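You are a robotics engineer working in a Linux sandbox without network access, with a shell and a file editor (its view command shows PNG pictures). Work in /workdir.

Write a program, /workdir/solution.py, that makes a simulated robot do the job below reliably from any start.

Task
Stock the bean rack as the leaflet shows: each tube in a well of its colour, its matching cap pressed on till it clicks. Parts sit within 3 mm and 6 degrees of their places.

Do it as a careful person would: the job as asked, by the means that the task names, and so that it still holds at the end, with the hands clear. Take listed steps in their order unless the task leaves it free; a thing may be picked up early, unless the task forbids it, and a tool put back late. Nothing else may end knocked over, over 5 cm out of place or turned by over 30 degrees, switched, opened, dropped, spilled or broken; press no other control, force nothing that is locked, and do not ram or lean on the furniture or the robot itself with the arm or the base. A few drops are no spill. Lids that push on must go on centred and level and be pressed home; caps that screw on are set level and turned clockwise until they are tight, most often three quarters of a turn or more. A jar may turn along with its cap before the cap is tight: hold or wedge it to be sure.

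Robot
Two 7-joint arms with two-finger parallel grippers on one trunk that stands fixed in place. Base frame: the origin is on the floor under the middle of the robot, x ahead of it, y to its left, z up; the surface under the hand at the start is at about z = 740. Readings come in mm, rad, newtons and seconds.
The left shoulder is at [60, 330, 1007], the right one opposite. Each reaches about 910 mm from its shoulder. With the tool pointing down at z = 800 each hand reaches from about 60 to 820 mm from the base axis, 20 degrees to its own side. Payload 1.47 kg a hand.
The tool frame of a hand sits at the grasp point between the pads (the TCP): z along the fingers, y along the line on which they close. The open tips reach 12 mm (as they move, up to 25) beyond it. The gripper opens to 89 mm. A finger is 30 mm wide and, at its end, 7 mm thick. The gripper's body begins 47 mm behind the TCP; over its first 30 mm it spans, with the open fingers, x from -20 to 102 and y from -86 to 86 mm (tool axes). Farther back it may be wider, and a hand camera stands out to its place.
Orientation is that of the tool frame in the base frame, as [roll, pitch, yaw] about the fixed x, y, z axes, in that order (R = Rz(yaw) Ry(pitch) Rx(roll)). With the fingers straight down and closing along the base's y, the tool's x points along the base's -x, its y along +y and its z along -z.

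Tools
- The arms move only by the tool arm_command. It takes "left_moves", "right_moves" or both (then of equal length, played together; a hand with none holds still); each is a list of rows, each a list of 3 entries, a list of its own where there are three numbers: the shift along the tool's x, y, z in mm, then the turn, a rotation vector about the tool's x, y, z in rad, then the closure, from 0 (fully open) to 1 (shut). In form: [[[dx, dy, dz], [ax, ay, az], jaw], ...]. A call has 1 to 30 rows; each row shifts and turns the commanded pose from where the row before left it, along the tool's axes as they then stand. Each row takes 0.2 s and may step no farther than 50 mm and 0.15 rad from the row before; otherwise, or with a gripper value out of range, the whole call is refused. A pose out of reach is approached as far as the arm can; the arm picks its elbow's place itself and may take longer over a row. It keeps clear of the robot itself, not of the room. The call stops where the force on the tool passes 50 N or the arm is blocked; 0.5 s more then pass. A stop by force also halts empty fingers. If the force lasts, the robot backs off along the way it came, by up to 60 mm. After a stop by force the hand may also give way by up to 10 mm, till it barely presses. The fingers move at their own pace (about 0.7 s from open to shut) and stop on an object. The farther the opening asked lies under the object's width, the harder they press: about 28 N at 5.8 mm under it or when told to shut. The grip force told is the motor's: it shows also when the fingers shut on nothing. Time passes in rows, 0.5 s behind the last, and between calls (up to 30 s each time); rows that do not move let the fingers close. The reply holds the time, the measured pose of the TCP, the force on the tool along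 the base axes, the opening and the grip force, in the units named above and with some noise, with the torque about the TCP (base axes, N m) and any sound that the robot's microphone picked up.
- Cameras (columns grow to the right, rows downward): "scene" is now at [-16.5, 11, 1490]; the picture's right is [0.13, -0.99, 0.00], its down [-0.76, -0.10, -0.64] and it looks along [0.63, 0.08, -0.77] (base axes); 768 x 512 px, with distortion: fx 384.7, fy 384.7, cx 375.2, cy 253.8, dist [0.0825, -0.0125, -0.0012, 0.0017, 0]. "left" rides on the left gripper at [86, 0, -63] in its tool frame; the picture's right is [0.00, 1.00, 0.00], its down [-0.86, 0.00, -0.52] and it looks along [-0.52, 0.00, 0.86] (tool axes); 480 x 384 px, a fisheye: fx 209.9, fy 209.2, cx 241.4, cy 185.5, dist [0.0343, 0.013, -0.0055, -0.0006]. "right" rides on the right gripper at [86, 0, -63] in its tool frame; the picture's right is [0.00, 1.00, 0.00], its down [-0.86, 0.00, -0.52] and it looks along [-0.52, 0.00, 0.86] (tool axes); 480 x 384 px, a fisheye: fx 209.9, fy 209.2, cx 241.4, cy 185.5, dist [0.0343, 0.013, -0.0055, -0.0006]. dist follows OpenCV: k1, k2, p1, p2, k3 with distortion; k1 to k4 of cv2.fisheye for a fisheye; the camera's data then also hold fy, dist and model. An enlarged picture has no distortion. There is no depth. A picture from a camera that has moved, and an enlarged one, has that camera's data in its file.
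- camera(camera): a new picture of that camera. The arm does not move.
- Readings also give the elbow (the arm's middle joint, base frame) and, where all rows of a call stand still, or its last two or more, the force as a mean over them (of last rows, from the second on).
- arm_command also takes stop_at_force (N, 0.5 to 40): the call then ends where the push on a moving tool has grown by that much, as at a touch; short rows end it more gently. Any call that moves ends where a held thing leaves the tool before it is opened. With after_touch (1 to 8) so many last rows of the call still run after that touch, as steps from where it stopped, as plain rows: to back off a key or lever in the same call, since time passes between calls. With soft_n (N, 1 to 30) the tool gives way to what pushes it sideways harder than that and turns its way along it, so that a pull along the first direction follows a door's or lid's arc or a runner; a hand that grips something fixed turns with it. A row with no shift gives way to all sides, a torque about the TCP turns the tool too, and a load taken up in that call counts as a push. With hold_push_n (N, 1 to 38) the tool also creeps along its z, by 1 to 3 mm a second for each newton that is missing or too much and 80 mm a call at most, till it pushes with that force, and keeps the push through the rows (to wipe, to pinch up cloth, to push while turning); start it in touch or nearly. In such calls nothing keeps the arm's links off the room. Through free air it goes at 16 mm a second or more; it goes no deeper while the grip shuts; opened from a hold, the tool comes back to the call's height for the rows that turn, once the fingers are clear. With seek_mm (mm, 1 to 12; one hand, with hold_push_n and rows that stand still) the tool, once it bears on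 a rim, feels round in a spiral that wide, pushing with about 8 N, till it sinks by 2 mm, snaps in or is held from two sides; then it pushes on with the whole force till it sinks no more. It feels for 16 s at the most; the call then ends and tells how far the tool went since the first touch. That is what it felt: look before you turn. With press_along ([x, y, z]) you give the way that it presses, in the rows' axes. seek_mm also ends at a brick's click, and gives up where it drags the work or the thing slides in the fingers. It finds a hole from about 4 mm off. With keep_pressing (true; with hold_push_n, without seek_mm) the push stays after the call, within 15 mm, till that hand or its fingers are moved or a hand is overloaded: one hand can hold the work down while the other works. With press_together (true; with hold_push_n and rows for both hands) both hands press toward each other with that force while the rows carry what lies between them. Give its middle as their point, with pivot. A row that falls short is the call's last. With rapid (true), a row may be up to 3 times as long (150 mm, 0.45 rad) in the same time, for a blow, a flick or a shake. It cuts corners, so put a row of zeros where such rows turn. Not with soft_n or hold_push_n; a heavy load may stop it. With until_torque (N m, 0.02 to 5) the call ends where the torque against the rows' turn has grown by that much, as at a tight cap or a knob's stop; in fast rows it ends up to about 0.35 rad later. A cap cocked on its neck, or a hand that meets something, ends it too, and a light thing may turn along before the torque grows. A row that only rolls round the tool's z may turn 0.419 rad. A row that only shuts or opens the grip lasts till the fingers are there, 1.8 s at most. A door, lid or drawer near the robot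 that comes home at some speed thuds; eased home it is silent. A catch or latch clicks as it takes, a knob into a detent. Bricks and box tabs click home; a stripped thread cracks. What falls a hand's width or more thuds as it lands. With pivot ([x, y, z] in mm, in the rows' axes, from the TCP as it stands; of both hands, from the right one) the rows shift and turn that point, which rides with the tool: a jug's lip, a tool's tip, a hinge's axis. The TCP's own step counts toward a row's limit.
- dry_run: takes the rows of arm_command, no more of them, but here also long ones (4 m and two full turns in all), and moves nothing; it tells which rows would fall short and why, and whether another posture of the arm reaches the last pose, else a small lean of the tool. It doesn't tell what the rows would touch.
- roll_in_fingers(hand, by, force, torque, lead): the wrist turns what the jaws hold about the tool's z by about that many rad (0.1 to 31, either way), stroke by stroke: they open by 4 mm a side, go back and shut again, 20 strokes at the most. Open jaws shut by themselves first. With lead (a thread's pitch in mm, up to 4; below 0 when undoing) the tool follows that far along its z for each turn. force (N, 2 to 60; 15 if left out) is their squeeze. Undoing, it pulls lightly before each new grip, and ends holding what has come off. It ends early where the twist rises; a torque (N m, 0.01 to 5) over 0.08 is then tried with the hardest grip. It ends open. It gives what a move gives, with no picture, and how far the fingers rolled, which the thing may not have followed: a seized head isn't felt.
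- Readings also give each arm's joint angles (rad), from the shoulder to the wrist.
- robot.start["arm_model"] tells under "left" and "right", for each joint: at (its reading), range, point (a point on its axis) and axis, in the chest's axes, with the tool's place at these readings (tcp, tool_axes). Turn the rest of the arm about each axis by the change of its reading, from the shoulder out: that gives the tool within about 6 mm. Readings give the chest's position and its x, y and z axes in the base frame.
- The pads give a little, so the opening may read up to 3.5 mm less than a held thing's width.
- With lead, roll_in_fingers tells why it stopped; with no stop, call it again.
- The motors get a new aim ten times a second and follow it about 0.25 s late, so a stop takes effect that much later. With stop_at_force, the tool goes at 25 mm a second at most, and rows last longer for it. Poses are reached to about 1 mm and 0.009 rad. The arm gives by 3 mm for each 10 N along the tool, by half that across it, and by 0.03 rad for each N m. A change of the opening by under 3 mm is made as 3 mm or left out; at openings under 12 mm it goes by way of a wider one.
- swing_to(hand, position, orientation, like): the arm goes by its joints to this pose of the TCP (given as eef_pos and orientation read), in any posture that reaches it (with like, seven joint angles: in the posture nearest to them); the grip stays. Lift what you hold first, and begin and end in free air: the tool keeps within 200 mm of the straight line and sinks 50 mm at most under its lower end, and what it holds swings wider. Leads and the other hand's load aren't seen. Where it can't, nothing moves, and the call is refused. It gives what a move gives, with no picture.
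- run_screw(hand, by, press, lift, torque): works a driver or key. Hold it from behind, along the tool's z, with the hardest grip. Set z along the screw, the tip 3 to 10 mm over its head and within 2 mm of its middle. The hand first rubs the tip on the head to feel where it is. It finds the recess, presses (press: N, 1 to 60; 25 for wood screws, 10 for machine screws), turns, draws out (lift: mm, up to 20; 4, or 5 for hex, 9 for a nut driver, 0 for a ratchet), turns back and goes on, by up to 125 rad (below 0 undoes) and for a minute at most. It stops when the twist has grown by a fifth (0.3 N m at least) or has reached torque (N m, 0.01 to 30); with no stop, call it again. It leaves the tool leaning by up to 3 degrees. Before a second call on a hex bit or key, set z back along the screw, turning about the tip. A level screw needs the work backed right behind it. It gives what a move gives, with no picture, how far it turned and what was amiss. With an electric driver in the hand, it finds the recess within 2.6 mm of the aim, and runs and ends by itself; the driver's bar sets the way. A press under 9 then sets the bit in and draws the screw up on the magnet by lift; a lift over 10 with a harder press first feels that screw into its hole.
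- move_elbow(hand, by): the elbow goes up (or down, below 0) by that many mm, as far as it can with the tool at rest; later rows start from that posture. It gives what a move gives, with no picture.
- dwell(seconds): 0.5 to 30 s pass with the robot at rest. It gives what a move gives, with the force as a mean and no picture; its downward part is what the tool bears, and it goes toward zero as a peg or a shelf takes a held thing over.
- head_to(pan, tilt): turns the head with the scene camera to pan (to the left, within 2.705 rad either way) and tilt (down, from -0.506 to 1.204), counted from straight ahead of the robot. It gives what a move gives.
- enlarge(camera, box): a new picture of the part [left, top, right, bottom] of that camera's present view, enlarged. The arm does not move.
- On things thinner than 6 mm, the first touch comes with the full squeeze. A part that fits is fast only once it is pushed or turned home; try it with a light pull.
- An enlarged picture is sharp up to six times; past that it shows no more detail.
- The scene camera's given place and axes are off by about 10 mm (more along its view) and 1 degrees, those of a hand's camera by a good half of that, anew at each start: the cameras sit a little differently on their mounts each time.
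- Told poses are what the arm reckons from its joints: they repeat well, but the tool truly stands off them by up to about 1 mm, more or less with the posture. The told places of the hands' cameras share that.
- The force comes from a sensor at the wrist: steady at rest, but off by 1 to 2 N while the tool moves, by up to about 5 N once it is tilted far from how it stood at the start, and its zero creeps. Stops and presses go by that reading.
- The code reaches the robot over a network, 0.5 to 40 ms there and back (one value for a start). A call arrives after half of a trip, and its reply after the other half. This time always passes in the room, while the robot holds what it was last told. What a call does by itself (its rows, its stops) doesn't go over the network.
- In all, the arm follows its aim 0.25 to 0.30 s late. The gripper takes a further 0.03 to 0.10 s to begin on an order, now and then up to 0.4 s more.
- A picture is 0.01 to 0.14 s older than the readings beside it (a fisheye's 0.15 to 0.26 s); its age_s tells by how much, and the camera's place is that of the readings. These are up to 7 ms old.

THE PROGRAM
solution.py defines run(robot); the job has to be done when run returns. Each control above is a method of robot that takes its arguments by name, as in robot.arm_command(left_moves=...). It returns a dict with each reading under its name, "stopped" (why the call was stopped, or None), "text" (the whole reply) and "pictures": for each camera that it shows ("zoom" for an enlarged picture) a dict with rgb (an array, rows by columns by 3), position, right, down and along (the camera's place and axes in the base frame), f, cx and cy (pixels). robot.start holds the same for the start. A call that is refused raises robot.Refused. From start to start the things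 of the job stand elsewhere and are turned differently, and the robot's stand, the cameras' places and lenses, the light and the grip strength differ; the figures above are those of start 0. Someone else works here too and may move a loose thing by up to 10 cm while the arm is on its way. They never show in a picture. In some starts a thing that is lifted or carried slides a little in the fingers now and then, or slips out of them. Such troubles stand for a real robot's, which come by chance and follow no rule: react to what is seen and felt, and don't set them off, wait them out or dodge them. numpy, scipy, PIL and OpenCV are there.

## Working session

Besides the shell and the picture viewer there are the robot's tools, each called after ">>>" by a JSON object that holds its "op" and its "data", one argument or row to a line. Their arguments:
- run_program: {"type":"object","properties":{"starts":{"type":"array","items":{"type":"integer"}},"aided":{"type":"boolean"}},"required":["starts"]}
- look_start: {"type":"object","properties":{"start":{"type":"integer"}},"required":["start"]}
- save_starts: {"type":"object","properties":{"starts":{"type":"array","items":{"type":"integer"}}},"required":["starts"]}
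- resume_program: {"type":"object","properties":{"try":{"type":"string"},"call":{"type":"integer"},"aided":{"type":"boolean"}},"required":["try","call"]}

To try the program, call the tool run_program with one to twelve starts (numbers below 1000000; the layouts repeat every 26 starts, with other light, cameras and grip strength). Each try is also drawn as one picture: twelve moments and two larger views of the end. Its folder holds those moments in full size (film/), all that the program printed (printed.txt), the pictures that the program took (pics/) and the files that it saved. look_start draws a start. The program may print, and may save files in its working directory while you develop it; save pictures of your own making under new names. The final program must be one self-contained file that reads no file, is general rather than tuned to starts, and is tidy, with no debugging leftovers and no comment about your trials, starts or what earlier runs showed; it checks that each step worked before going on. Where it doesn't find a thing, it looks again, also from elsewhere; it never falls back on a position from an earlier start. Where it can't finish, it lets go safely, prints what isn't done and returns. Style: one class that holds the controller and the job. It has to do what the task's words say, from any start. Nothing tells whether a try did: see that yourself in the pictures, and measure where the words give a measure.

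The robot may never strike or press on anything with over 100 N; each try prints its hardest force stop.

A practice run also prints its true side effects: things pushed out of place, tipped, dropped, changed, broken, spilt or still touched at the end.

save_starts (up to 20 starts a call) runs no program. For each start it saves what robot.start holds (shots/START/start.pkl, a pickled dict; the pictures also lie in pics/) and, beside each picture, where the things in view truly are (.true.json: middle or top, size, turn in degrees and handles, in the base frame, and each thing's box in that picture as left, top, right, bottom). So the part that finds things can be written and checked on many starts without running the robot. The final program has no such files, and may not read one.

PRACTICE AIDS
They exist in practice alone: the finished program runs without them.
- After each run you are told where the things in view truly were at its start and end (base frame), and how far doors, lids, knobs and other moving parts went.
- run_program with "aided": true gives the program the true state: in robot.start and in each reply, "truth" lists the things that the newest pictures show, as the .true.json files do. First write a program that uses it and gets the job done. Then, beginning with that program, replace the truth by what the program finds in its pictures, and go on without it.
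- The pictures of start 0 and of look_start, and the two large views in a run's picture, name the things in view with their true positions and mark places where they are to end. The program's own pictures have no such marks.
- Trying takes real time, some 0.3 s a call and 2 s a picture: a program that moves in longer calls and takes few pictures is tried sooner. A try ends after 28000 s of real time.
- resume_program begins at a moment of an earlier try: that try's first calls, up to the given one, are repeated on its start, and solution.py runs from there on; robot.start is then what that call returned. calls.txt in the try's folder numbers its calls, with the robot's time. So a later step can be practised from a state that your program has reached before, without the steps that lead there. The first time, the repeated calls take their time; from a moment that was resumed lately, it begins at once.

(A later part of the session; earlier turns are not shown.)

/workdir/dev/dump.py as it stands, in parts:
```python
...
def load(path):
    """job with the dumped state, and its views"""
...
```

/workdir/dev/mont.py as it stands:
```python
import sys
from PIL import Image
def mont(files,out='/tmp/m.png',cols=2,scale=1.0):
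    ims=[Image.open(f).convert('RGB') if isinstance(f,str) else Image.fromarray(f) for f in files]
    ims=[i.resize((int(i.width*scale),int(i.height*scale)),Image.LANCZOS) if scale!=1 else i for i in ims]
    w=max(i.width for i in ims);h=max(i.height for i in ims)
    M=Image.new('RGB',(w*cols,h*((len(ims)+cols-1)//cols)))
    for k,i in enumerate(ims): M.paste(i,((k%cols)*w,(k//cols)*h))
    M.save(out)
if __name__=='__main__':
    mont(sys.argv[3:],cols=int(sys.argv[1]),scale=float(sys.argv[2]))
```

>>> {"op": "run_program", "data": {
  "starts": [78,79,80,82,83,85],
  "aided": false
}}

```text
start 78: the program ran to its end; ended at 2557 s after 2518 calls; force stops 0; side effects: cellar tube4 broken; picture: runs/018_start78/film.png
truly, at the start (base frame, mm): tube rack middle [549.0, 35.0, 763.0], turned 172.0 degrees; bean tube middle [760.0, 223.0, 785.0], turned -68.0 degrees; bean tube middle [729.0, 490.0, 755.0], turned -5.0 degrees; bean tube middle [499.0, 227.0, 799.0], turned -24.0 degrees; bean tube middle [661.0, 413.0, 799.0], turned -13.0 degrees; bean tube middle [431.0, 423.0, 755.0], turned -96.0 degrees; bean tube middle [563.0, 158.0, 755.0], turned -2.0 degrees; bean tube middle [714.0, 290.0, 799.0], turned -14.0 degrees; dosing funnel middle [586.0, -263.0, 773.0], turned -23.0 degrees; bean mister middle [432.0, 351.0, 755.0], turned 84.0 degrees; tube cap middle [513.0, -180.0, 758.0], turned -159.0 degrees; tube cap middle [573.0, -193.0, 758.0], turned 180.0 degrees; tube cap middle [609.0, -376.0, 756.0], turned 96.0 degrees; tube cap middle [540.0, -332.0, 758.0], turned -90.0 degrees; tube cap middle [680.0, -332.0, 758.0], turned -90.0 degrees; tube cap middle [693.0, -205.0, 758.0], turned 88.0 degrees
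truly, at the end (base frame, mm): tube rack middle [549.0, 35.0, 763.0], turned 172.0 degrees; bean tube middle [553.0, 63.0, 799.0], turned -39.0 degrees; bean tube middle [500.0, 71.0, 799.0], turned -10.0 degrees; bean tube middle [518.0, 12.0, 817.0], turned -41.0 degrees; bean tube middle [625.0, -4.0, 817.0], turned -58.0 degrees; bean tube middle [-8317.0, 6231.0, -59969.0], turned -33.0 degrees; bean tube middle [465.0, 19.0, 817.0], turned -52.0 degrees; bean tube middle [571.0, 4.0, 817.0], turned -44.0 degrees; dosing funnel middle [446.0, 78.0, 773.0], turned 110.0 degrees; bean mister middle [660.0, 47.0, 796.0], turned -2.0 degrees; tube cap middle [465.0, 19.0, 862.0], turned -69.0 degrees; tube cap middle [500.0, 71.0, 844.0], turned 148.0 degrees; tube cap middle [609.0, -376.0, 756.0], turned 96.0 degrees; tube cap middle [625.0, -4.0, 862.0], turned -120.0 degrees; tube cap middle [518.0, 12.0, 862.0], turned -120.0 degrees; tube cap middle [553.0, 63.0, 844.0], turned 118.0 degrees
Setback: the green tube slipped out of the fingers
Setback: no green tube in view
Setback: no green tube in view
Setback: no green tube in view
Setback: no green tube in view
Setback: no green tube in view
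Setback: the red tube is no longer where it was
Setback: the red tube is no longer where it was
Setback: the red tube is no longer where it was
Setback: the red tube is no longer where it was
Setback: the mister slipped out of the fingers
Setback: no green tube in view
Setback: no green tube in view
Setback: no green tube in view
Setback: no green tube in view
Setback: no green tube in view
Setback: no green tube in view
Not done: tube at well 5, cap at well 5

start 79: the program ran to its end; ended at 1378 s after 1245 calls; force stops 0; side effects: none; picture: runs/018_start79/film.png
truly, at the start (base frame, mm): tube rack middle [599.0, 146.0, 763.0], turned 3.0 degrees; bean tube middle [631.0, 453.0, 799.0], turned -91.0 degrees; bean tube middle [677.0, 500.0, 799.0], turned 166.0 degrees; bean tube middle [462.0, 552.0, 755.0], turned -94.0 degrees; bean tube middle [724.0, 348.0, 799.0], turned 154.0 degrees; bean tube middle [602.0, 505.0, 799.0], turned 129.0 degrees; bean tube middle [722.0, 628.0, 755.0], turned 180.0 degrees; bean tube middle [543.0, 283.0, 755.0], turned 176.0 degrees; dosing funnel middle [442.0, -110.0, 763.0], turned 116.0 degrees; bean mister middle [531.0, 433.0, 796.0], turned 86.0 degrees; tube cap middle [647.0, -102.0, 758.0], turned -11.0 degrees; tube cap middle [620.0, -217.0, 758.0], turned -55.0 degrees; tube cap middle [548.0, -23.0, 758.0], turned 172.0 degrees; tube cap middle [546.0, -227.0, 756.0], turned 43.0 degrees; tube cap middle [716.0, -222.0, 754.0], turned -132.0 degrees; tube cap middle [664.0, -41.0, 758.0], turned -5.0 degrees
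truly, at the end (base frame, mm): tube rack middle [600.0, 146.0, 763.0], turned 3.0 degrees; bean tube middle [517.0, 169.0, 817.0], turned -91.0 degrees; bean tube middle [571.0, 172.0, 817.0], turned 136.0 degrees; bean tube middle [548.0, 115.0, 799.0], turned -118.0 degrees; bean tube middle [679.0, 179.0, 817.0], turned 139.0 degrees; bean tube middle [625.0, 176.0, 817.0], turned 102.0 degrees; bean tube middle [602.0, 118.0, 799.0], turned -105.0 degrees; bean tube middle [655.0, 122.0, 799.0], turned 141.0 degrees; dosing funnel middle [709.0, 125.0, 773.0], turned 152.0 degrees; bean mister middle [493.0, 112.0, 796.0], turned 104.0 degrees; tube cap middle [679.0, 179.0, 862.0], turned 18.0 degrees; tube cap middle [655.0, 122.0, 844.0], turned -99.0 degrees; tube cap middle [625.0, 176.0, 862.0], turned -100.0 degrees; tube cap middle [517.0, 169.0, 862.0], turned -162.0 degrees; tube cap middle [548.0, 115.0, 844.0], turned -78.0 degrees; tube cap middle [602.0, 118.0, 844.0], turned 53.0 degrees
The rack is stocked.

start 80: the program ran to its end; ended at 1534 s after 1434 calls; force stops 0; side effects: none; picture: runs/018_start80/film.png
truly, at the start (base frame, mm): tube rack middle [544.0, 14.0, 763.0], turned 161.0 degrees; bean tube middle [635.0, 206.0, 799.0], turned -135.0 degrees; bean tube middle [783.0, 304.0, 755.0], turned 90.0 degrees; bean tube middle [732.0, 431.0, 789.0], turned 72.0 degrees; bean tube middle [574.0, 210.0, 799.0], turned -94.0 degrees; bean tube middle [517.0, 306.0, 799.0], turned -172.0 degrees; bean tube middle [598.0, 488.0, 755.0], turned -1.0 degrees; bean tube middle [639.0, 265.0, 799.0], turned 19.0 degrees; dosing funnel middle [442.0, -258.0, 763.0], turned -149.0 degrees; bean mister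 middle [511.0, 480.0, 755.0], turned 179.0 degrees; tube cap middle [679.0, -265.0, 758.0], turned -88.0 degrees; tube cap middle [509.0, -158.0, 756.0], turned 81.0 degrees; tube cap middle [665.0, -328.0, 758.0], turned -94.0 degrees; tube cap middle [542.0, -342.0, 758.0], turned -88.0 degrees; tube cap middle [730.0, -347.0, 755.0], turned -112.0 degrees; tube cap middle [667.0, -179.0, 758.0], turned -112.0 degrees
truly, at the end (base frame, mm): tube rack middle [544.0, 14.0, 763.0], turned 160.0 degrees; bean tube middle [458.0, 15.0, 817.0], turned -124.0 degrees; bean tube middle [503.0, 59.0, 799.0], turned 18.0 degrees; bean tube middle [604.0, 22.0, 799.0], turned -6.0 degrees; bean tube middle [611.0, -39.0, 817.0], turned -109.0 degrees; bean tube middle [509.0, -3.0, 817.0], turned 156.0 degrees; bean tube middle [554.0, 41.0, 799.0], turned -136.0 degrees; bean tube middle [560.0, -21.0, 817.0], turned -15.0 degrees; dosing funnel middle [452.0, 76.0, 773.0], turned 64.0 degrees; bean mister middle [655.0, 4.0, 796.0], turned 147.0 degrees; tube cap middle [554.0, 41.0, 844.0], turned 29.0 degrees; tube cap middle [560.0, -21.0, 862.0], turned 158.0 degrees; tube cap middle [509.0, -3.0, 862.0], turned -154.0 degrees; tube cap middle [611.0, -39.0, 862.0], turned -136.0 degrees; tube cap middle [604.0, 22.0, 844.0], turned 123.0 degrees; tube cap middle [458.0, 15.0, 862.0], turned -128.0 degrees
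Setback: no room to take a funnel
Setback: the funnel slipped out of the fingers
Setback: the funnel slipped out of the fingers
The rack is stocked.

start 82: the program ran to its end; ended at 1335 s after 1275 calls; force stops 0; side effects: none; picture: runs/018_start82/film.png
truly, at the start (base frame, mm): tube rack middle [573.0, 0.0, 763.0], turned -179.0 degrees; bean tube middle [550.0, 247.0, 799.0], turned 135.0 degrees; bean tube middle [593.0, 62.0, 781.0], turned 77.0 degrees; bean tube middle [530.0, 319.0, 799.0], turned -113.0 degrees; bean tube middle [710.0, 177.0, 799.0], turned 83.0 degrees; bean tube middle [645.0, 272.0, 799.0], turned 139.0 degrees; bean tube middle [711.0, 118.0, 799.0], turned -141.0 degrees; bean tube middle [778.0, 234.0, 755.0], turned 88.0 degrees; dosing funnel middle [452.0, -344.0, 763.0], turned 2.0 degrees; bean mister middle [450.0, 218.0, 755.0], turned 91.0 degrees; tube cap middle [682.0, -373.0, 758.0], turned -94.0 degrees; tube cap middle [589.0, -247.0, 755.0], turned 11.0 degrees; tube cap middle [589.0, -443.0, 758.0], turned -154.0 degrees; tube cap middle [520.0, -478.0, 756.0], turned 156.0 degrees; tube cap middle [531.0, -246.0, 756.0], turned 69.0 degrees; tube cap middle [687.0, -267.0, 758.0], turned 128.0 degrees
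truly, at the end (base frame, mm): tube rack middle [573.0, 0.0, 763.0], turned -179.0 degrees; bean tube middle [655.0, -27.0, 817.0], turned 117.0 degrees; bean tube middle [601.0, -28.0, 817.0], turned -9.0 degrees; bean tube middle [547.0, -28.0, 817.0], turned -149.0 degrees; bean tube middle [493.0, -28.0, 817.0], turned 81.0 degrees; bean tube middle [627.0, 29.0, 799.0], turned 76.0 degrees; bean tube middle [573.0, 28.0, 799.0], turned 172.0 degrees; bean tube middle [519.0, 27.0, 799.0], turned -86.0 degrees; dosing funnel middle [465.0, 27.0, 773.0], turned 124.0 degrees; bean mister middle [681.0, 29.0, 796.0], turned 75.0 degrees; tube cap middle [493.0, -28.0, 862.0], turned -68.0 degrees; tube cap middle [519.0, 27.0, 844.0], turned -28.0 degrees; tube cap middle [547.0, -28.0, 862.0], turned -96.0 degrees; tube cap middle [655.0, -27.0, 862.0], turned -36.0 degrees; tube cap middle [627.0, 29.0, 844.0], turned 77.0 degrees; tube cap middle [573.0, 28.0, 844.0], turned 158.0 degrees
Setback: the green cap slipped out of the fingers
The rack is stocked.

start 83: the program ran to its end; ended at 1385 s after 1370 calls; force stops 0; side effects: cellar mister is still touched; picture: runs/018_start83/film.png
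truly, at the start (base frame, mm): tube rack middle [656.0, -51.0, 763.0], turned -167.0 degrees; bean tube middle [546.0, 425.0, 755.0], turned -178.0 degrees; bean tube middle [710.0, 326.0, 799.0], turned -89.0 degrees; bean tube middle [557.0, 239.0, 799.0], turned 169.0 degrees; bean tube middle [750.0, 184.0, 799.0], turned 101.0 degrees; bean tube middle [644.0, 181.0, 799.0], turned -89.0 degrees; bean tube middle [622.0, 433.0, 755.0], turned 3.0 degrees; bean tube middle [712.0, 432.0, 755.0], turned 1.0 degrees; dosing funnel middle [555.0, -282.0, 773.0], turned -26.0 degrees; bean mister middle [554.0, 92.0, 755.0], turned 2.0 degrees; tube cap middle [730.0, -313.0, 758.0], turned 79.0 degrees; tube cap middle [552.0, -206.0, 758.0], turned 139.0 degrees; tube cap middle [671.0, -407.0, 758.0], turned -144.0 degrees; tube cap middle [548.0, -400.0, 758.0], turned 114.0 degrees; tube cap middle [749.0, -377.0, 758.0], turned 48.0 degrees; tube cap middle [722.0, -242.0, 758.0], turned -94.0 degrees
truly, at the end (base frame, mm): tube rack middle [656.0, -51.0, 763.0], turned -167.0 degrees; bean tube middle [584.0, -96.0, 817.0], turned 175.0 degrees; bean tube middle [689.0, -72.0, 817.0], turned -121.0 degrees; bean tube middle [636.0, -84.0, 817.0], turned 167.0 degrees; bean tube middle [742.0, -60.0, 817.0], turned 83.0 degrees; bean tube middle [703.0, -11.0, 799.0], turned -121.0 degrees; bean tube middle [651.0, -24.0, 799.0], turned 79.0 degrees; bean tube middle [598.0, -35.0, 799.0], turned 60.0 degrees; dosing funnel middle [546.0, -48.0, 773.0], turned 95.0 degrees; bean mister middle [343.0, 529.0, 986.0], turned -25.0 degrees; tube cap middle [651.0, -24.0, 844.0], turned 123.0 degrees; tube cap middle [689.0, -72.0, 862.0], turned -119.0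 degrees; tube cap middle [636.0, -84.0, 862.0], turned -98.0 degrees; tube cap middle [742.0, -60.0, 862.0], turned 132.0 degrees; tube cap middle [703.0, -11.0, 844.0], turned 93.0 degrees; tube cap middle [584.0, -96.0, 862.0], turned -49.0 degrees
Setback: the red cap is no longer where it was
Setback: the mister cannot be put down as it is held
Setback: the mister cannot be put down as it is held
Setback: the mister cannot be put down as it is held
Setback: the mister cannot be put down as it is held
Setback: the mister cannot be put down as it is held
Setback: the mister cannot be put down as it is held
Setback: no mister in view
Setback: the mister cannot be put down as it is held
Setback: the mister cannot be put down as it is held
Setback: the mister cannot be put down as it is held
Setback: the mister cannot be put down as it is held
Setback: the mister cannot be put down as it is held
Setback: the mister cannot be put down as it is held
Setback: the mister cannot be put down as it is held
Setback: the mister cannot be put down as it is held
Setback: the mister cannot be put down as it is held
Setback: the mister cannot be put down as it is held
Setback: the mister cannot be put down as it is held
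Not done: mister at well 4

start 85: the program ran to its end; ended at 1321 s after 1235 calls; force stops 0; side effects: none; picture: runs/018_start85/film.png
truly, at the start (base frame, mm): tube rack middle [594.0, 150.0, 763.0], turned 138.0 degrees; bean tube middle [641.0, 586.0, 755.0], turned -4.0 degrees; bean tube middle [659.0, 517.0, 799.0], turned 22.0 degrees; bean tube middle [540.0, 482.0, 799.0], turned -90.0 degrees; bean tube middle [680.0, 338.0, 799.0], turned -90.0 degrees; bean tube middle [570.0, 345.0, 799.0], turned 89.0 degrees; bean tube middle [782.0, 414.0, 755.0], turned 89.0 degrees; bean tube middle [441.0, 324.0, 755.0], turned 90.0 degrees; dosing funnel middle [524.0, -155.0, 773.0], turned -103.0 degrees; bean mister middle [536.0, 411.0, 796.0], turned 159.0 degrees; tube cap middle [692.0, -151.0, 758.0], turned 28.0 degrees; tube cap middle [727.0, -216.0, 758.0], turned -36.0 degrees; tube cap middle [619.0, -231.0, 758.0], turned -86.0 degrees; tube cap middle [519.0, -262.0, 758.0], turned 23.0 degrees; tube cap middle [501.0, -58.0, 755.0], turned 39.0 degrees; tube cap middle [704.0, -58.0, 758.0], turned 103.0 degrees
truly, at the end (base frame, mm): tube rack middle [594.0, 150.0, 763.0], turned 138.0 degrees; bean tube middle [516.0, 183.0, 817.0], turned 161.0 degrees; bean tube middle [596.0, 111.0, 817.0], turned -8.0 degrees; bean tube middle [556.0, 147.0, 817.0], turned -121.0 degrees; bean tube middle [636.0, 75.0, 817.0], turned -121.0 degrees; bean tube middle [653.0, 134.0, 799.0], turned 115.0 degrees; bean tube middle [613.0, 170.0, 799.0], turned 173.0 degrees; bean tube middle [573.0, 206.0, 799.0], turned -93.0 degrees; dosing funnel middle [532.0, 242.0, 773.0], turned -93.0 degrees; bean mister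 middle [693.0, 99.0, 796.0], turned 133.0 degrees; tube cap middle [516.0, 183.0, 862.0], turned 86.0 degrees; tube cap middle [573.0, 206.0, 844.0], turned 37.0 degrees; tube cap middle [653.0, 134.0, 844.0], turned -105.0 degrees; tube cap middle [636.0, 75.0, 862.0], turned 84.0 degrees; tube cap middle [556.0, 147.0, 862.0], turned -68.0 degrees; tube cap middle [613.0, 170.0, 844.0], turned 72.0 degrees
The rack is stocked.
```

```bash
cd /workdir/runs/018_start78; ls; ls pics | wc -l; ls pics | head -8; head -5 calls.txt; cat pics/$(ls pics | grep json | sed -n 20p) | head -30; du -sh ../018_*
```

```text
calls.txt
film
film.png
pics
printed.txt
solution.py
2628
000_left.json
000_left.png
000_right.json
000_right.png
000_scene.json
000_scene.png
005_scene.json
005_scene.png
1 3.9 s swing_to
2 7.5 s swing_to
3 8.6 s head_to
4 8.6 s camera
5 9.6 s dwell
{"position": [435.1, -19.2, 998.8], "right": [-0.4612, -0.8031, -0.3771], "down": [-0.8831, 0.4565, 0.1079], "along": [0.0854, 0.3829, -0.9199], "f": 792.5, "cx": -64.1, "cy": 288.4, "age_s": 0.231}452M	../018_start78
163M	../018_start79
165M	../018_start80
140M	../018_start82
188M	../018_start83
138M	../018_start85
```

View /workdir/runs/018_start78/film.png

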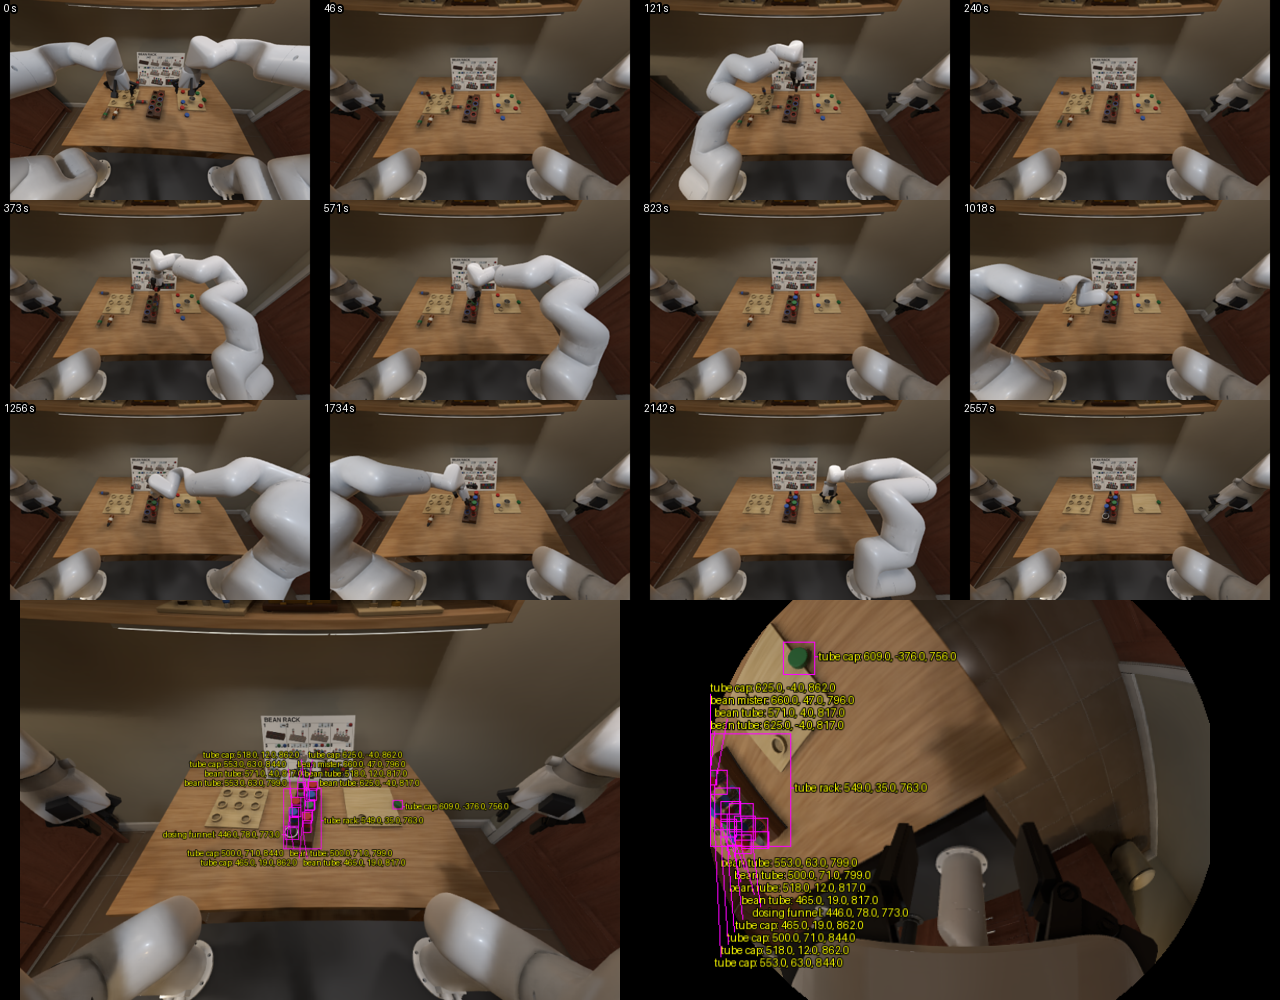

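View /workdir/runs/018_start83/film.png

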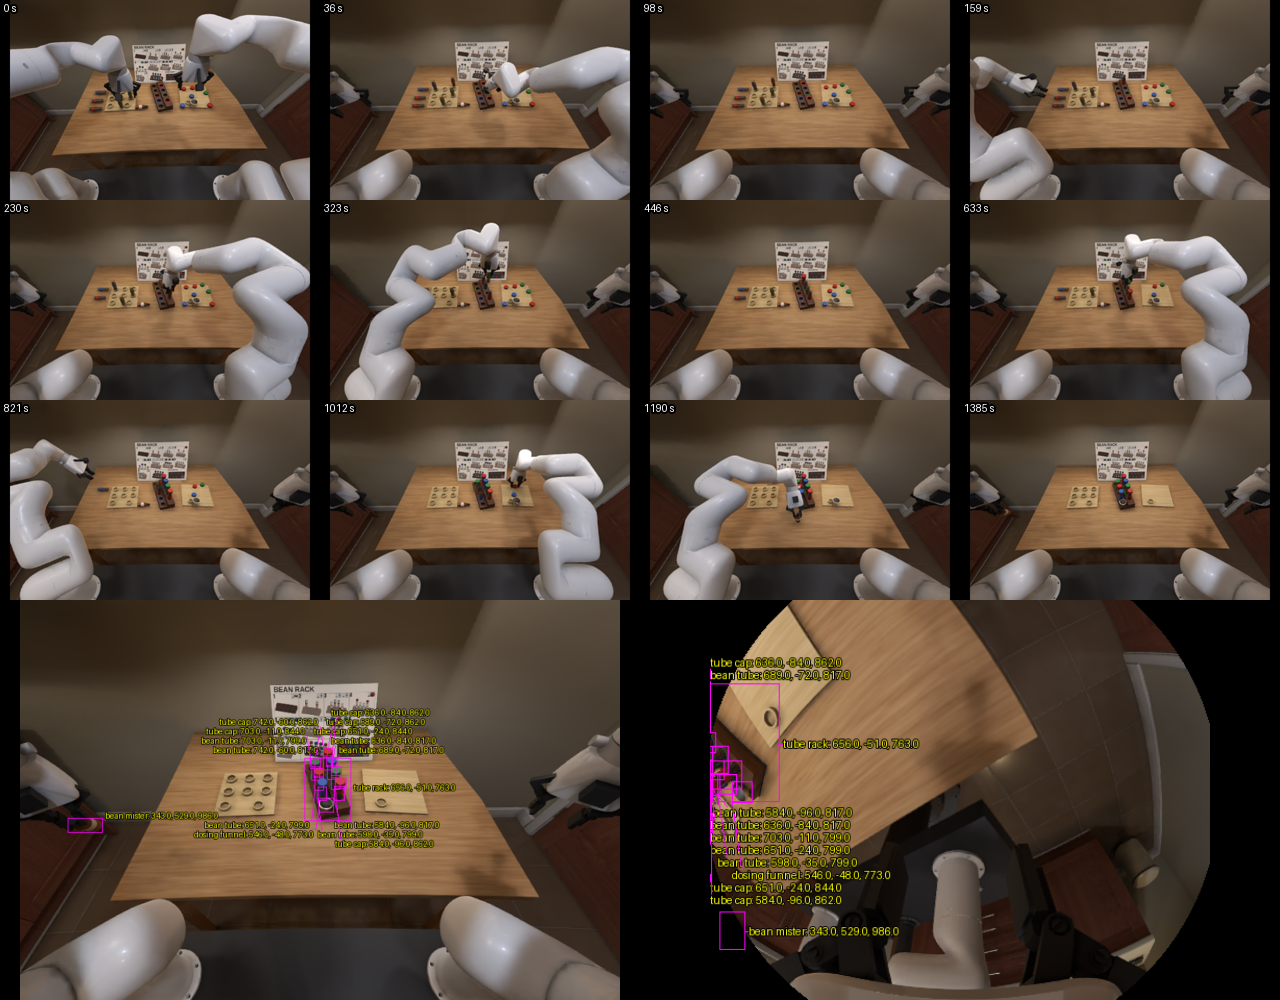

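```bash
cd /workdir/runs/018_start78; awk '$2>640 && $2<800' calls.txt | awk '{printf "%s:%s:%s ", $1,$2,substr($4,1,5)} END{print ""}' | fold -w 200; python3 - <<'E'
import json,glob
for f in sorted(glob.glob('pics/*.json'),key=lambda f:int(f[5:].split('_')[0])):
    n=int(f[5:].split('_')[0])
    if 640<n<760:
        j=json.load(open(f)); print(f,j['position'],j['along'],j['f'])
E
```

```text
626:643.8:swing 627:645.9:swing 628:646.9:dwell 629:646.9:enlar 630:647.0:enlar 631:647.0:enlar 632:647.0:enlar 633:650.4:swing 634:651.4:dwell 635:651.4:enlar 636:651.5:enlar 637:651.5:enlar 638:651.
5:enlar 639:657.6:swing 640:658.6:dwell 641:658.7:enlar 642:658.7:enlar 643:658.7:enlar 644:658.7:enlar 645:661.7:swing 646:662.8:dwell 647:662.8:enlar 648:662.8:enlar 649:662.8:enlar 650:662.8:enlar 
651:667.8:swing 652:668.8:dwell 653:668.8:enlar 654:668.8:enlar 655:668.8:enlar 656:668.9:enlar 657:672.2:swing 658:673.2:dwell 659:673.2:enlar 660:673.2:enlar 661:673.2:enlar 662:673.3:enlar 663:680.
1:swing 664:681.1:dwell 665:681.1:enlar 666:681.2:enlar 667:681.2:enlar 668:681.2:enlar 669:684.3:swing 670:685.3:dwell 671:685.3:enlar 672:685.4:enlar 673:685.4:enlar 674:685.4:enlar 675:690.2:swing 
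676:691.2:dwell 677:691.3:enlar 678:691.3:enlar 679:691.3:enlar 680:691.3:enlar 681:691.4:enlar 682:691.4:enlar 683:692.7:dwell 684:692.7:enlar 685:695.2:swing 686:696.2:dwell 687:696.2:enlar 688:696.
2:enlar 689:696.3:enlar 690:696.3:enlar 691:698.8:swing 692:699.8:dwell 693:699.9:enlar 694:699.9:enlar 695:699.9:enlar 696:699.9:enlar 697:701.7:swing 698:704.4:swing 699:705.5:dwell 700:705.5:enlar 
701:705.5:enlar 702:705.5:enlar 703:705.5:enlar 704:708.2:swing 705:709.2:dwell 706:709.2:enlar 707:709.2:enlar 708:709.2:enlar 709:709.3:enlar 710:732.0:swing 711:734.3:swing 712:735.3:dwell 713:735.
3:enlar 714:735.4:enlar 715:735.4:enlar 716:735.4:enlar 717:739.0:swing 718:740.0:dwell 719:740.0:enlar 720:740.0:enlar 721:740.0:enlar 722:740.1:enlar 723:747.4:swing 724:748.4:dwell 725:748.4:enlar 
726:748.5:enlar 727:748.5:enlar 728:748.5:enlar 729:751.5:swing 730:752.5:dwell 731:752.5:enlar 732:752.5:enlar 733:752.5:enlar 734:752.6:enlar 735:757.8:swing 736:760.2:swing 737:761.2:dwell 738:761.
2:enlar 739:761.2:enlar 740:761.2:enlar 741:761.3:enlar 742:764.5:swing 743:765.6:dwell 744:765.6:enlar 745:765.6:enlar 746:765.6:enlar 747:765.6:enlar 748:770.5:swing 749:772.7:swing 750:773.7:dwell 
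751:773.7:enlar 752:773.8:enlar 753:773.8:enlar 754:773.8:enlar 755:777.4:swing 756:778.4:dwell 757:778.4:enlar 758:778.4:enlar 759:778.4:enlar 760:778.5:enlar 761:783.4:swing 762:784.4:dwell 763:784.
4:enlar 764:784.4:enlar 765:784.5:enlar 766:784.5:enlar 767:784.5:enlar 768:784.5:enlar 769:785.9:dwell 770:785.9:enlar 771:788.5:swing 772:789.5:dwell 773:789.5:enlar 774:789.5:enlar 775:789.5:enlar 
776:789.6:enlar 777:792.0:swing 778:793.1:dwell 779:793.1:enlar 780:793.1:enlar 781:793.1:enlar 782:793.1:enlar 783:795.0:swing 784:797.3:swing 785:798.4:dwell 786:798.4:enlar 787:798.4:enlar 788:798.
4:enlar 789:798.4:enlar 
pics/641_zoom.json [-14.6, -0.2, 1491.5] [0.6515, -0.0011, -0.7586] 1205.5
pics/642_zoom.json [-14.6, -0.2, 1491.5] [0.6515, -0.0011, -0.7586] 1205.5
pics/644_zoom.json [-14.6, -0.2, 1491.5] [0.6515, -0.0011, -0.7586] 414.6
pics/647_zoom.json [456.9, 106.7, 1101.7] [-0.001, 0.6349, -0.7726] 579.5
pics/648_zoom.json [456.9, 106.7, 1101.7] [-0.001, 0.6349, -0.7726] 583.6
pics/649_zoom.json [456.9, 106.7, 1101.7] [-0.001, 0.6349, -0.7726] 570.9
pics/650_zoom.json [456.9, 106.8, 1101.7] [-0.001, 0.6349, -0.7726] 575.8
pics/653_zoom.json [483.6, 565.5, 1102.5] [-0.0776, -0.6646, -0.7432] 574.2
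pics/654_zoom.json [483.6, 565.5, 1102.5] [-0.0776, -0.6646, -0.7432] 580.3
pics/655_zoom.json [483.6, 565.5, 1102.5] [-0.0776, -0.6646, -0.7432] 582.8
pics/656_zoom.json [483.6, 565.5, 1102.5] [-0.0776, -0.6646, -0.7432] 587.8
pics/660_zoom.json [459.6, -35.3, 1100.2] [-0.0019, -0.6536, -0.7569] 606.2
pics/661_zoom.json [459.6, -35.3, 1100.2] [-0.0019, -0.6536, -0.7569] 612.1
pics/662_zoom.json [459.6, -35.3, 1100.2] [-0.0019, -0.6536, -0.7569] 613.5
pics/663_zoom.json [459.6, -35.4, 1100.2] [-0.0019, -0.6536, -0.7569] 619.1
pics/666_zoom.json [470.5, -494.4, 1096.6] [-0.048, 0.6594, -0.7502] 618.1
pics/667_zoom.json [470.5, -494.4, 1096.6] [-0.048, 0.6594, -0.7502] 625.3
pics/668_zoom.json [470.5, -494.4, 1096.6] [-0.048, 0.6594, -0.7502] 611.7
pics/669_zoom.json [470.5, -494.4, 1096.6] [-0.048, 0.6594, -0.7502] 619.1
pics/674_zoom.json [663.3, 209.9, 999.3] [-0.2422, -0.4197, -0.8748] 903.2
pics/675_zoom.json [663.3, 209.9, 999.3] [-0.2422, -0.4197, -0.8748] 914.4
pics/676_zoom.json [663.3, 209.9, 999.3] [-0.2422, -0.4197, -0.8748] 908.3
pics/677_zoom.json [663.3, 209.9, 999.3] [-0.2422, -0.4197, -0.8748] 917.5
pics/680_zoom.json [543.5, 15.5, 1001.9] [0.2203, 0.339, -0.9147] 944.0
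pics/681_zoom.json [543.5, 15.5, 1001.9] [0.2203, 0.339, -0.9147] 951.8
pics/682_zoom.json [543.5, 15.5, 1001.9] [0.2203, 0.339, -0.9147] 939.7
pics/683_zoom.json [543.5, 15.5, 1001.9] [0.2203, 0.339, -0.9147] 948.5
pics/686_zoom.json [480.9, 241.3, 997.3] [-0.4153, -0.3613, -0.8349] 870.5
pics/687_zoom.json [480.9, 241.3, 997.3] [-0.4153, -0.3613, -0.8349] 882.7
pics/688_zoom.json [480.9, 241.3, 997.3] [-0.4153, -0.3613, -0.8349] 875.1
pics/689_zoom.json [480.9, 241.3, 997.3] [-0.4153, -0.3613, -0.8349] 883.6
pics/692_zoom.json [343.4, -8.0, 1000.5] [0.0843, 0.5399, -0.8375] 885.6
pics/693_zoom.json [343.4, -8.0, 1000.5] [0.0843, 0.5399, -0.8375] 895.3
pics/694_zoom.json [343.4, -8.0, 1000.5] [0.0843, 0.5399, -0.8375] 882.7
pics/695_zoom.json [343.4, -8.0, 1000.5] [0.0844, 0.5399, -0.8375] 893.3
pics/698_zoom.json [580.8, 352.6, 1002.0] [-0.0013, -0.3974, -0.9176] 928.0
pics/699_zoom.json [580.8, 352.6, 1002.0] [-0.0013, -0.3974, -0.9176] 938.6
pics/700_zoom.json [580.8, 352.6, 1002.0] [-0.0013, -0.3974, -0.9176] 932.2
pics/701_zoom.json [580.9, 352.6, 1002.0] [-0.0013, -0.3974, -0.9176] 940.8
pics/704_zoom.json [603.0, 103.1, 996.6] [-0.0767, 0.5372, -0.8399] 888.5
pics/705_zoom.json [603.0, 103.1, 996.6] [-0.0767, 0.5372, -0.8399] 898.3
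pics/706_zoom.json [603.0, 103.1, 996.6] [-0.0767, 0.5372, -0.8399] 884.6
pics/707_zoom.json [603.0, 103.1, 996.6] [-0.0767, 0.5372, -0.8399] 896.3
pics/711_zoom.json [449.0, 430.8, 1007.3] [0.0365, -0.3638, -0.9308] 943.0
pics/712_zoom.json [449.0, 430.8, 1007.3] [0.0365, -0.3638, -0.9308] 951.8
pics/713_zoom.json [449.0, 430.8, 1007.3] [0.0365, -0.3638, -0.9308] 947.3
pics/714_zoom.json [449.0, 430.8, 1007.3] [0.0365, -0.3638, -0.9308] 955.1
pics/717_zoom.json [487.4, 202.4, 999.5] [-0.1022, 0.5027, -0.8584] 901.3
pics/718_zoom.json [487.4, 202.4, 999.5] [-0.1022, 0.5027, -0.8584] 909.3
pics/719_zoom.json [487.4, 202.4, 999.5] [-0.1022, 0.5027, -0.8584] 897.3
pics/720_zoom.json [487.4, 202.4, 999.5] [-0.1022, 0.5027, -0.8584] 907.3
pics/723_zoom.json [-14.6, -0.2, 1491.5] [0.6515, -0.0011, -0.7586] 1204.0
pics/724_zoom.json [-14.6, -0.2, 1491.5] [0.6515, -0.0011, -0.7586] 1204.7
pics/725_zoom.json [-14.6, -0.2, 1491.5] [0.6515, -0.0011, -0.7586] 1204.7
pics/726_zoom.json [-14.6, -0.2, 1491.5] [0.6515, -0.0011, -0.7586] 1204.0
pics/727_zoom.json [-14.6, -0.2, 1491.5] [0.6515, -0.0011, -0.7586] 1205.5
pics/728_zoom.json [-14.6, -0.2, 1491.5] [0.6515, -0.0011, -0.7586] 1205.5
pics/730_zoom.json [-14.6, -0.2, 1491.5] [0.6515, -0.0011, -0.7586] 414.6
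pics/733_zoom.json [514.4, 85.8, 1101.0] [-0.1411, 0.6696, -0.7292] 567.8
pics/734_zoom.json [514.4, 85.8, 1101.0] [-0.1411, 0.6696, -0.7292] 572.2
pics/735_zoom.json [514.4, 85.8, 1101.0] [-0.1411, 0.6696, -0.7292] 559.6
pics/736_zoom.json [514.4, 85.8, 1101.0] [-0.1411, 0.6696, -0.7292] 565.0
pics/739_zoom.json [515.0, 577.8, 1099.5] [-0.1445, -0.6871, -0.712] 564.6
pics/740_zoom.json [515.0, 577.8, 1099.5] [-0.1445, -0.6871, -0.712] 570.5
pics/741_zoom.json [515.0, 577.8, 1099.5] [-0.1445, -0.6871, -0.712] 573.0
pics/742_zoom.json [515.0, 577.8, 1099.5] [-0.1445, -0.6871, -0.7121] 577.8
pics/746_zoom.json [405.1, -50.9, 1088.2] [0.1331, -0.6333, -0.7624] 598.2
pics/747_zoom.json [405.1, -50.9, 1088.2] [0.1331, -0.6333, -0.7624] 606.7
pics/748_zoom.json [405.1, -50.9, 1088.2] [0.1331, -0.6333, -0.7624] 603.5
pics/749_zoom.json [405.1, -50.9, 1088.2] [0.1331, -0.6333, -0.7624] 610.7
pics/752_zoom.json [423.4, -425.1, 1121.9] [0.0683, 0.5248, -0.8485] 608.9
pics/753_zoom.json [423.4, -425.1, 1121.9] [0.0683, 0.5248, -0.8485] 615.4
pics/754_zoom.json [423.4, -425.1, 1121.9] [0.0683, 0.5248, -0.8485] 603.5
pics/755_zoom.json [423.4, -425.1, 1121.9] [0.0682, 0.5248, -0.8485] 611.7
```

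```bash
cd /workdir/runs/018_start78; awk '$1>535 && $1<632' calls.txt | awk '{printf "%s:%s:%s ", $1,$2,substr($4,1,5)} END{print ""}' | fold -w 200; python3 - <<'E'
import json,glob
for f in sorted(glob.glob('pics/*.json'),key=lambda f:int(f[5:].split('_')[0])):
    n=int(f[5:].split('_')[0])
    if 560<n<641:
        j=json.load(open(f)); print(f,j['position'],j['along'],j['f'])
E
```

```text
536:545.6:dwell 537:545.6:enlar 538:545.6:enlar 539:545.6:enlar 540:545.6:enlar 541:547.8:arm_c 542:548.5:arm_c 543:549.3:arm_c 544:550.1:arm_c 545:550.8:arm_c 546:554.0:arm_c 547:555.6:arm_c 548:556.
6:arm_c 549:557.8:arm_c 550:558.8:dwell 551:558.8:enlar 552:558.8:enlar 553:558.9:enlar 554:558.9:enlar 555:561.1:swing 556:562.3:arm_c 557:563.3:dwell 558:563.4:enlar 559:564.5:arm_c 560:565.6:dwell 
561:567.5:arm_c 562:568.3:arm_c 563:569.1:arm_c 564:569.9:arm_c 565:571.0:arm_c 566:572.1:arm_c 567:578.1:swing 568:580.1:swing 569:581.1:dwell 570:581.1:enlar 571:581.1:enlar 572:581.2:enlar 573:581.
2:enlar 574:585.3:swing 575:586.3:dwell 576:586.3:enlar 577:586.3:enlar 578:586.3:enlar 579:586.4:enlar 580:591.8:swing 581:592.5:arm_c 582:593.5:dwell 583:593.5:enlar 584:594.7:arm_c 585:595.5:arm_c 
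586:596.5:dwell 587:596.5:enlar 588:598.7:arm_c 589:599.7:arm_c 590:601.9:arm_c 591:603.3:swing 592:604.3:dwell 593:604.3:enlar 594:604.3:enlar 595:604.4:enlar 596:604.4:enlar 597:604.4:enlar 598:604.
5:enlar 599:605.8:dwell 600:605.8:enlar 601:608.3:swing 602:609.4:dwell 603:609.4:enlar 604:609.4:enlar 605:609.4:enlar 606:609.5:enlar 607:612.3:swing 608:613.3:dwell 609:613.3:enlar 610:613.4:enlar 
611:613.4:enlar 612:613.4:enlar 613:615.2:swing 614:618.5:swing 615:619.5:dwell 616:619.5:enlar 617:619.6:enlar 618:619.6:enlar 619:619.6:enlar 620:623.1:swing 621:624.1:dwell 622:624.1:enlar 623:624.
1:enlar 624:624.1:enlar 625:624.1:enlar 626:643.8:swing 627:645.9:swing 628:646.9:dwell 629:646.9:enlar 630:647.0:enlar 631:647.0:enlar 
pics/564_zoom.json [771.0, -331.8, 962.2] [-0.5193, 0.0024, -0.8545] 1331.3
pics/567_zoom.json [770.2, -330.8, 863.2] [-0.5193, 0.0022, -0.8546] 824.6
pics/574_zoom.json [596.0, -33.1, 988.2] [-0.4495, 0.2566, -0.8557] 784.9
pics/576_zoom.json [596.0, -33.1, 988.2] [-0.4495, 0.2565, -0.8557] 395.7
pics/579_zoom.json [596.9, -32.8, 980.3] [-0.4495, 0.2566, -0.8557] 898.3
pics/580_zoom.json [596.9, -32.8, 980.3] [-0.4495, 0.2566, -0.8557] 898.3
pics/581_zoom.json [596.9, -32.8, 980.3] [-0.4495, 0.2566, -0.8557] 897.3
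pics/582_zoom.json [596.9, -32.8, 980.3] [-0.4495, 0.2566, -0.8557] 898.3
pics/593_zoom.json [596.1, -32.8, 980.1] [-0.4494, 0.257, -0.8555] 1060.9
pics/594_zoom.json [596.1, -32.8, 980.1] [-0.4494, 0.257, -0.8555] 1063.6
pics/595_zoom.json [596.1, -32.8, 980.1] [-0.4494, 0.257, -0.8555] 1059.5
pics/596_zoom.json [596.1, -32.8, 980.1] [-0.4494, 0.257, -0.8555] 1065.0
pics/600_zoom.json [591.2, 55.5, 1008.4] [-0.4465, -0.2586, -0.8565] 1028.7
pics/613_zoom.json [335.2, 527.2, 1000.3] [0.029, -0.4531, -0.891] 894.3
pics/614_zoom.json [335.2, 527.2, 1000.3] [0.029, -0.4531, -0.8909] 905.3
pics/615_zoom.json [335.2, 527.2, 1000.3] [0.029, -0.4532, -0.8909] 899.3
pics/616_zoom.json [335.2, 527.2, 1000.3] [0.029, -0.4532, -0.8909] 907.3
pics/619_zoom.json [406.7, 297.4, 1004.1] [-0.2337, 0.3833, -0.8936] 910.3
pics/620_zoom.json [406.7, 297.4, 1004.1] [-0.2337, 0.3833, -0.8936] 920.6
pics/621_zoom.json [406.7, 297.4, 1004.1] [-0.2337, 0.3833, -0.8936] 908.3
pics/622_zoom.json [406.7, 297.4, 1004.1] [-0.2337, 0.3833, -0.8936] 918.5
pics/626_zoom.json [538.7, 413.2, 961.9] [-0.5184, 0.0514, -0.8537] 742.7
pics/630_zoom.json [538.1, 412.6, 852.5] [-0.5147, 0.0503, -0.8559] 456.7
pics/637_zoom.json [-14.6, -0.2, 1491.5] [0.6515, -0.0011, -0.7586] 1204.0
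pics/638_zoom.json [-14.6, -0.2, 1491.5] [0.6515, -0.0011, -0.7586] 1204.7
pics/639_zoom.json [-14.6, -0.2, 1491.5] [0.6515, -0.0011, -0.7586] 1204.7
pics/640_zoom.json [-14.6, -0.2, 1491.5] [0.6515, -0.0011, -0.7586] 1204.0
```

```bash
cd /workdir/dev; python3 - <<'E'
import cv2,numpy as np
from mont import mont
d='/workdir/runs/018_start78/pics/'
ims=[cv2.resize(cv2.imread(d+f'{n}_zoom.png')[...,::-1],None,fx=.62,fy=.62) for n in (626,630,644,640,639,638)]
mont(ims,cols=3)
E
```

```text
(no output)
```

View /tmp/m.png

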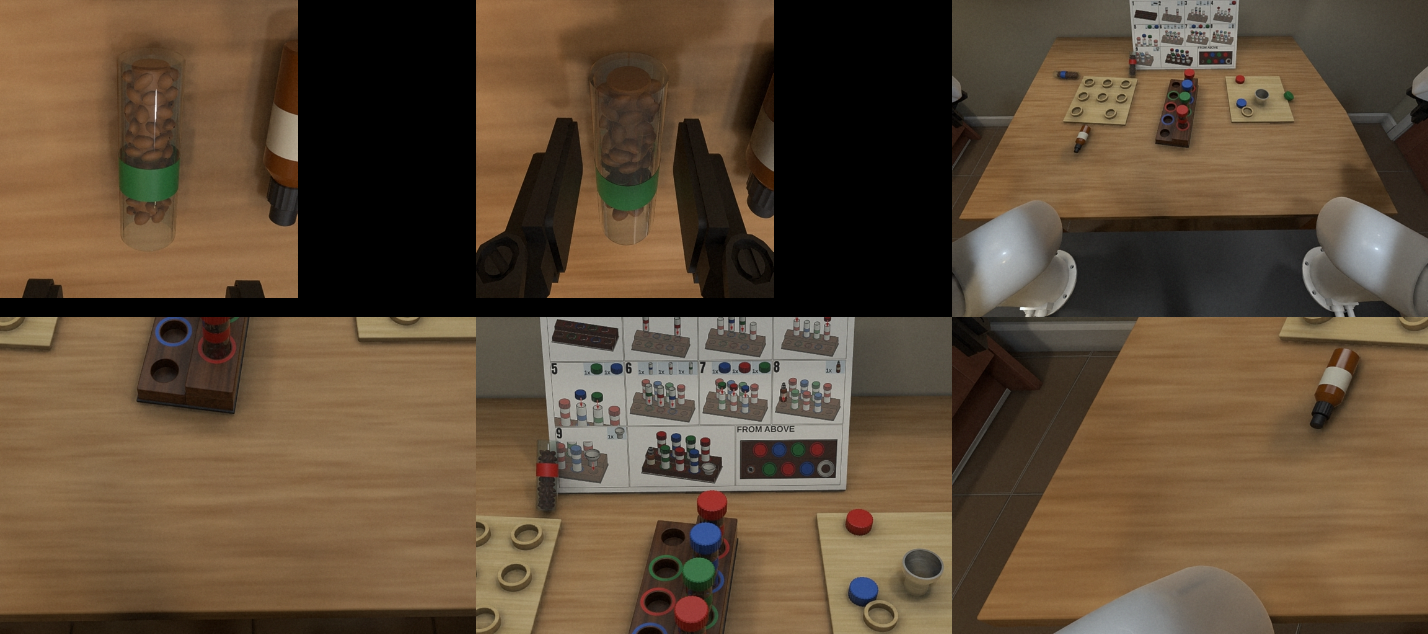

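```bash
cd /workdir; cat > solution.py <<'E'
def run(robot):
    print(robot.start["text"][:1500])
    for i in range(8):
        r = robot.camera(camera="scene")
        print(r["t"], [(t["centre"], t.get("tilt")) for t in r.get("truth", []) if t["name"] == "bean tube" and t["centre"][1] > 150],
              [l for l in r["text"].splitlines() if l.startswith("heard")])
        if i > 3:
            print([l for l in robot.dwell(seconds=0.5)["text"].splitlines() if l.startswith("heard")])
E
```

```text
(no output)
```

>>> {"op": "resume_program", "data": {
  "try": "018_start78",
  "call": 590,
  "aided": true
}}

```text
start 78: the program crashed; ended at 602 s after 1 calls; force stops 0; side effects: cellar tube4 broken; picture: runs/019_start78/film.png
truly, at the start (base frame, mm): tube rack middle [549.0, 35.0, 763.0], turned 172.0 degrees; bean tube middle [760.0, 223.0, 785.0], turned -68.0 degrees; bean tube middle [729.0, 490.0, 755.0], turned -5.0 degrees; bean tube middle [499.0, 227.0, 799.0], turned -24.0 degrees; bean tube middle [661.0, 413.0, 799.0], turned -13.0 degrees; bean tube middle [431.0, 423.0, 755.0], turned -96.0 degrees; bean tube middle [563.0, 158.0, 755.0], turned -2.0 degrees; bean tube middle [714.0, 290.0, 799.0], turned -14.0 degrees; dosing funnel middle [586.0, -263.0, 773.0], turned -23.0 degrees; bean mister middle [432.0, 351.0, 755.0], turned 84.0 degrees; tube cap middle [513.0, -180.0, 758.0], turned -159.0 degrees; tube cap middle [573.0, -193.0, 758.0], turned 180.0 degrees; tube cap middle [609.0, -376.0, 756.0], turned 96.0 degrees; tube cap middle [540.0, -332.0, 758.0], turned -90.0 degrees; tube cap middle [680.0, -332.0, 758.0], turned -90.0 degrees; tube cap middle [693.0, -205.0, 758.0], turned 88.0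 degrees
truly, at the end (base frame, mm): tube rack middle [549.0, 35.0, 763.0], turned 172.0 degrees; bean tube middle [760.0, 223.0, 785.0], turned -68.0 degrees; bean tube middle [729.0, 490.0, 755.0], turned -5.0 degrees; bean tube middle [518.0, 12.0, 817.0], turned -41.0 degrees; bean tube middle [625.0, -4.0, 817.0], turned -58.0 degrees; bean tube middle [471.0, 484.0, 755.0], turned 101.0 degrees; bean tube middle [465.0, 19.0, 817.0], turned -52.0 degrees; bean tube middle [571.0, 4.0, 817.0], turned -44.0 degrees; dosing funnel middle [586.0, -263.0, 773.0], turned -23.0 degrees; bean mister middle [432.0, 351.0, 755.0], turned 84.0 degrees; tube cap middle [465.0, 19.0, 862.0], turned -69.0 degrees; tube cap middle [573.0, -193.0, 758.0], turned 180.0 degrees; tube cap middle [609.0, -376.0, 756.0], turned 96.0 degrees; tube cap middle [625.0, -4.0, 862.0], turned -120.0 degrees; tube cap middle [518.0, 12.0, 862.0], turned -120.0 degrees; tube cap middle [693.0, -205.0, 758.0], turned 88.0 degrees
t: 601.9
left_eef_pos: [449.9, 420.1, 895.0]
left_orientation: [-3.14, -0.002, -0.094]
left_ft_force: [0.1, -0.4, 0.2]
left_ft_torque: [0.07, 0.02, 0.0]
left_grip_width: 0.0
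left_grip_force: 19.8
left_joint angles: [-0.204, -0.134, -0.023, 2.41, -0.007, 0.864, -0.314]
left_elbow: [71.9, 334.2, 1304.1]
right_eef_pos: [330.6, -519.9, 1029.9]
right_orientation: [-3.14, -0.003, -0.599]
right_ft_force: [-0.5, -0.4, 0.2]
right_ft_torque: [0.07, -0.07, 0.01]
right_grip_width: 0.0
right_grip_force: 22.6
right_joint angles: [-0.613, -0.51, 0.002, 2.337, 0.002, 1.311, -0.014]
right_elbow: [-19.0, -273.8, 1288.2]
left joints allow a turn about the tool's z of: [2.793, -3.316]
chest position: [-0.1, -0.0, 1007.2]
chest axes: [[1.0, 0.0, 0.0], [0.0, 1.0, 0.0], [0.0, 0.0, 1.0]]
head pan, tilt: [-0.002, 0.86]
stopped in row 9 (left hand): the held thing left the tool; the commanded pose is now the measured one
Traceback (most recent call last):
  File "solution.py", line 5, in run
    print(r["t"], [(t["centre"], t.get("tilt")) for t in r.get("truth", []) if t["name"] == "bean tube" and t["centre"][1] > 150],
          ~^^^^^
KeyError: 't'
```

```bash
cd /workdir; cat > solution.py <<'E'
def run(robot):
    print(robot.start["text"][:330])
    for i in range(9):
        r = robot.arm_command(left_moves=[[[0, 0, -15], [0, 0, 0], 1.0]])
        c = robot.camera(camera="left")
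        print(r["t"], r["left_eef_pos"], r["left_grip_width"], r["left_grip_force"], r["left_ft_force"], r["stopped"],
              [(t["centre"], t.get("tilt")) for t in c.get("truth", []) if t["name"] == "bean tube" and t["centre"][0] < 560 and t["centre"][1] > 300],
              [l for l in r["text"].splitlines() if l.startswith("heard")])
E
```

```text
(no output)
```

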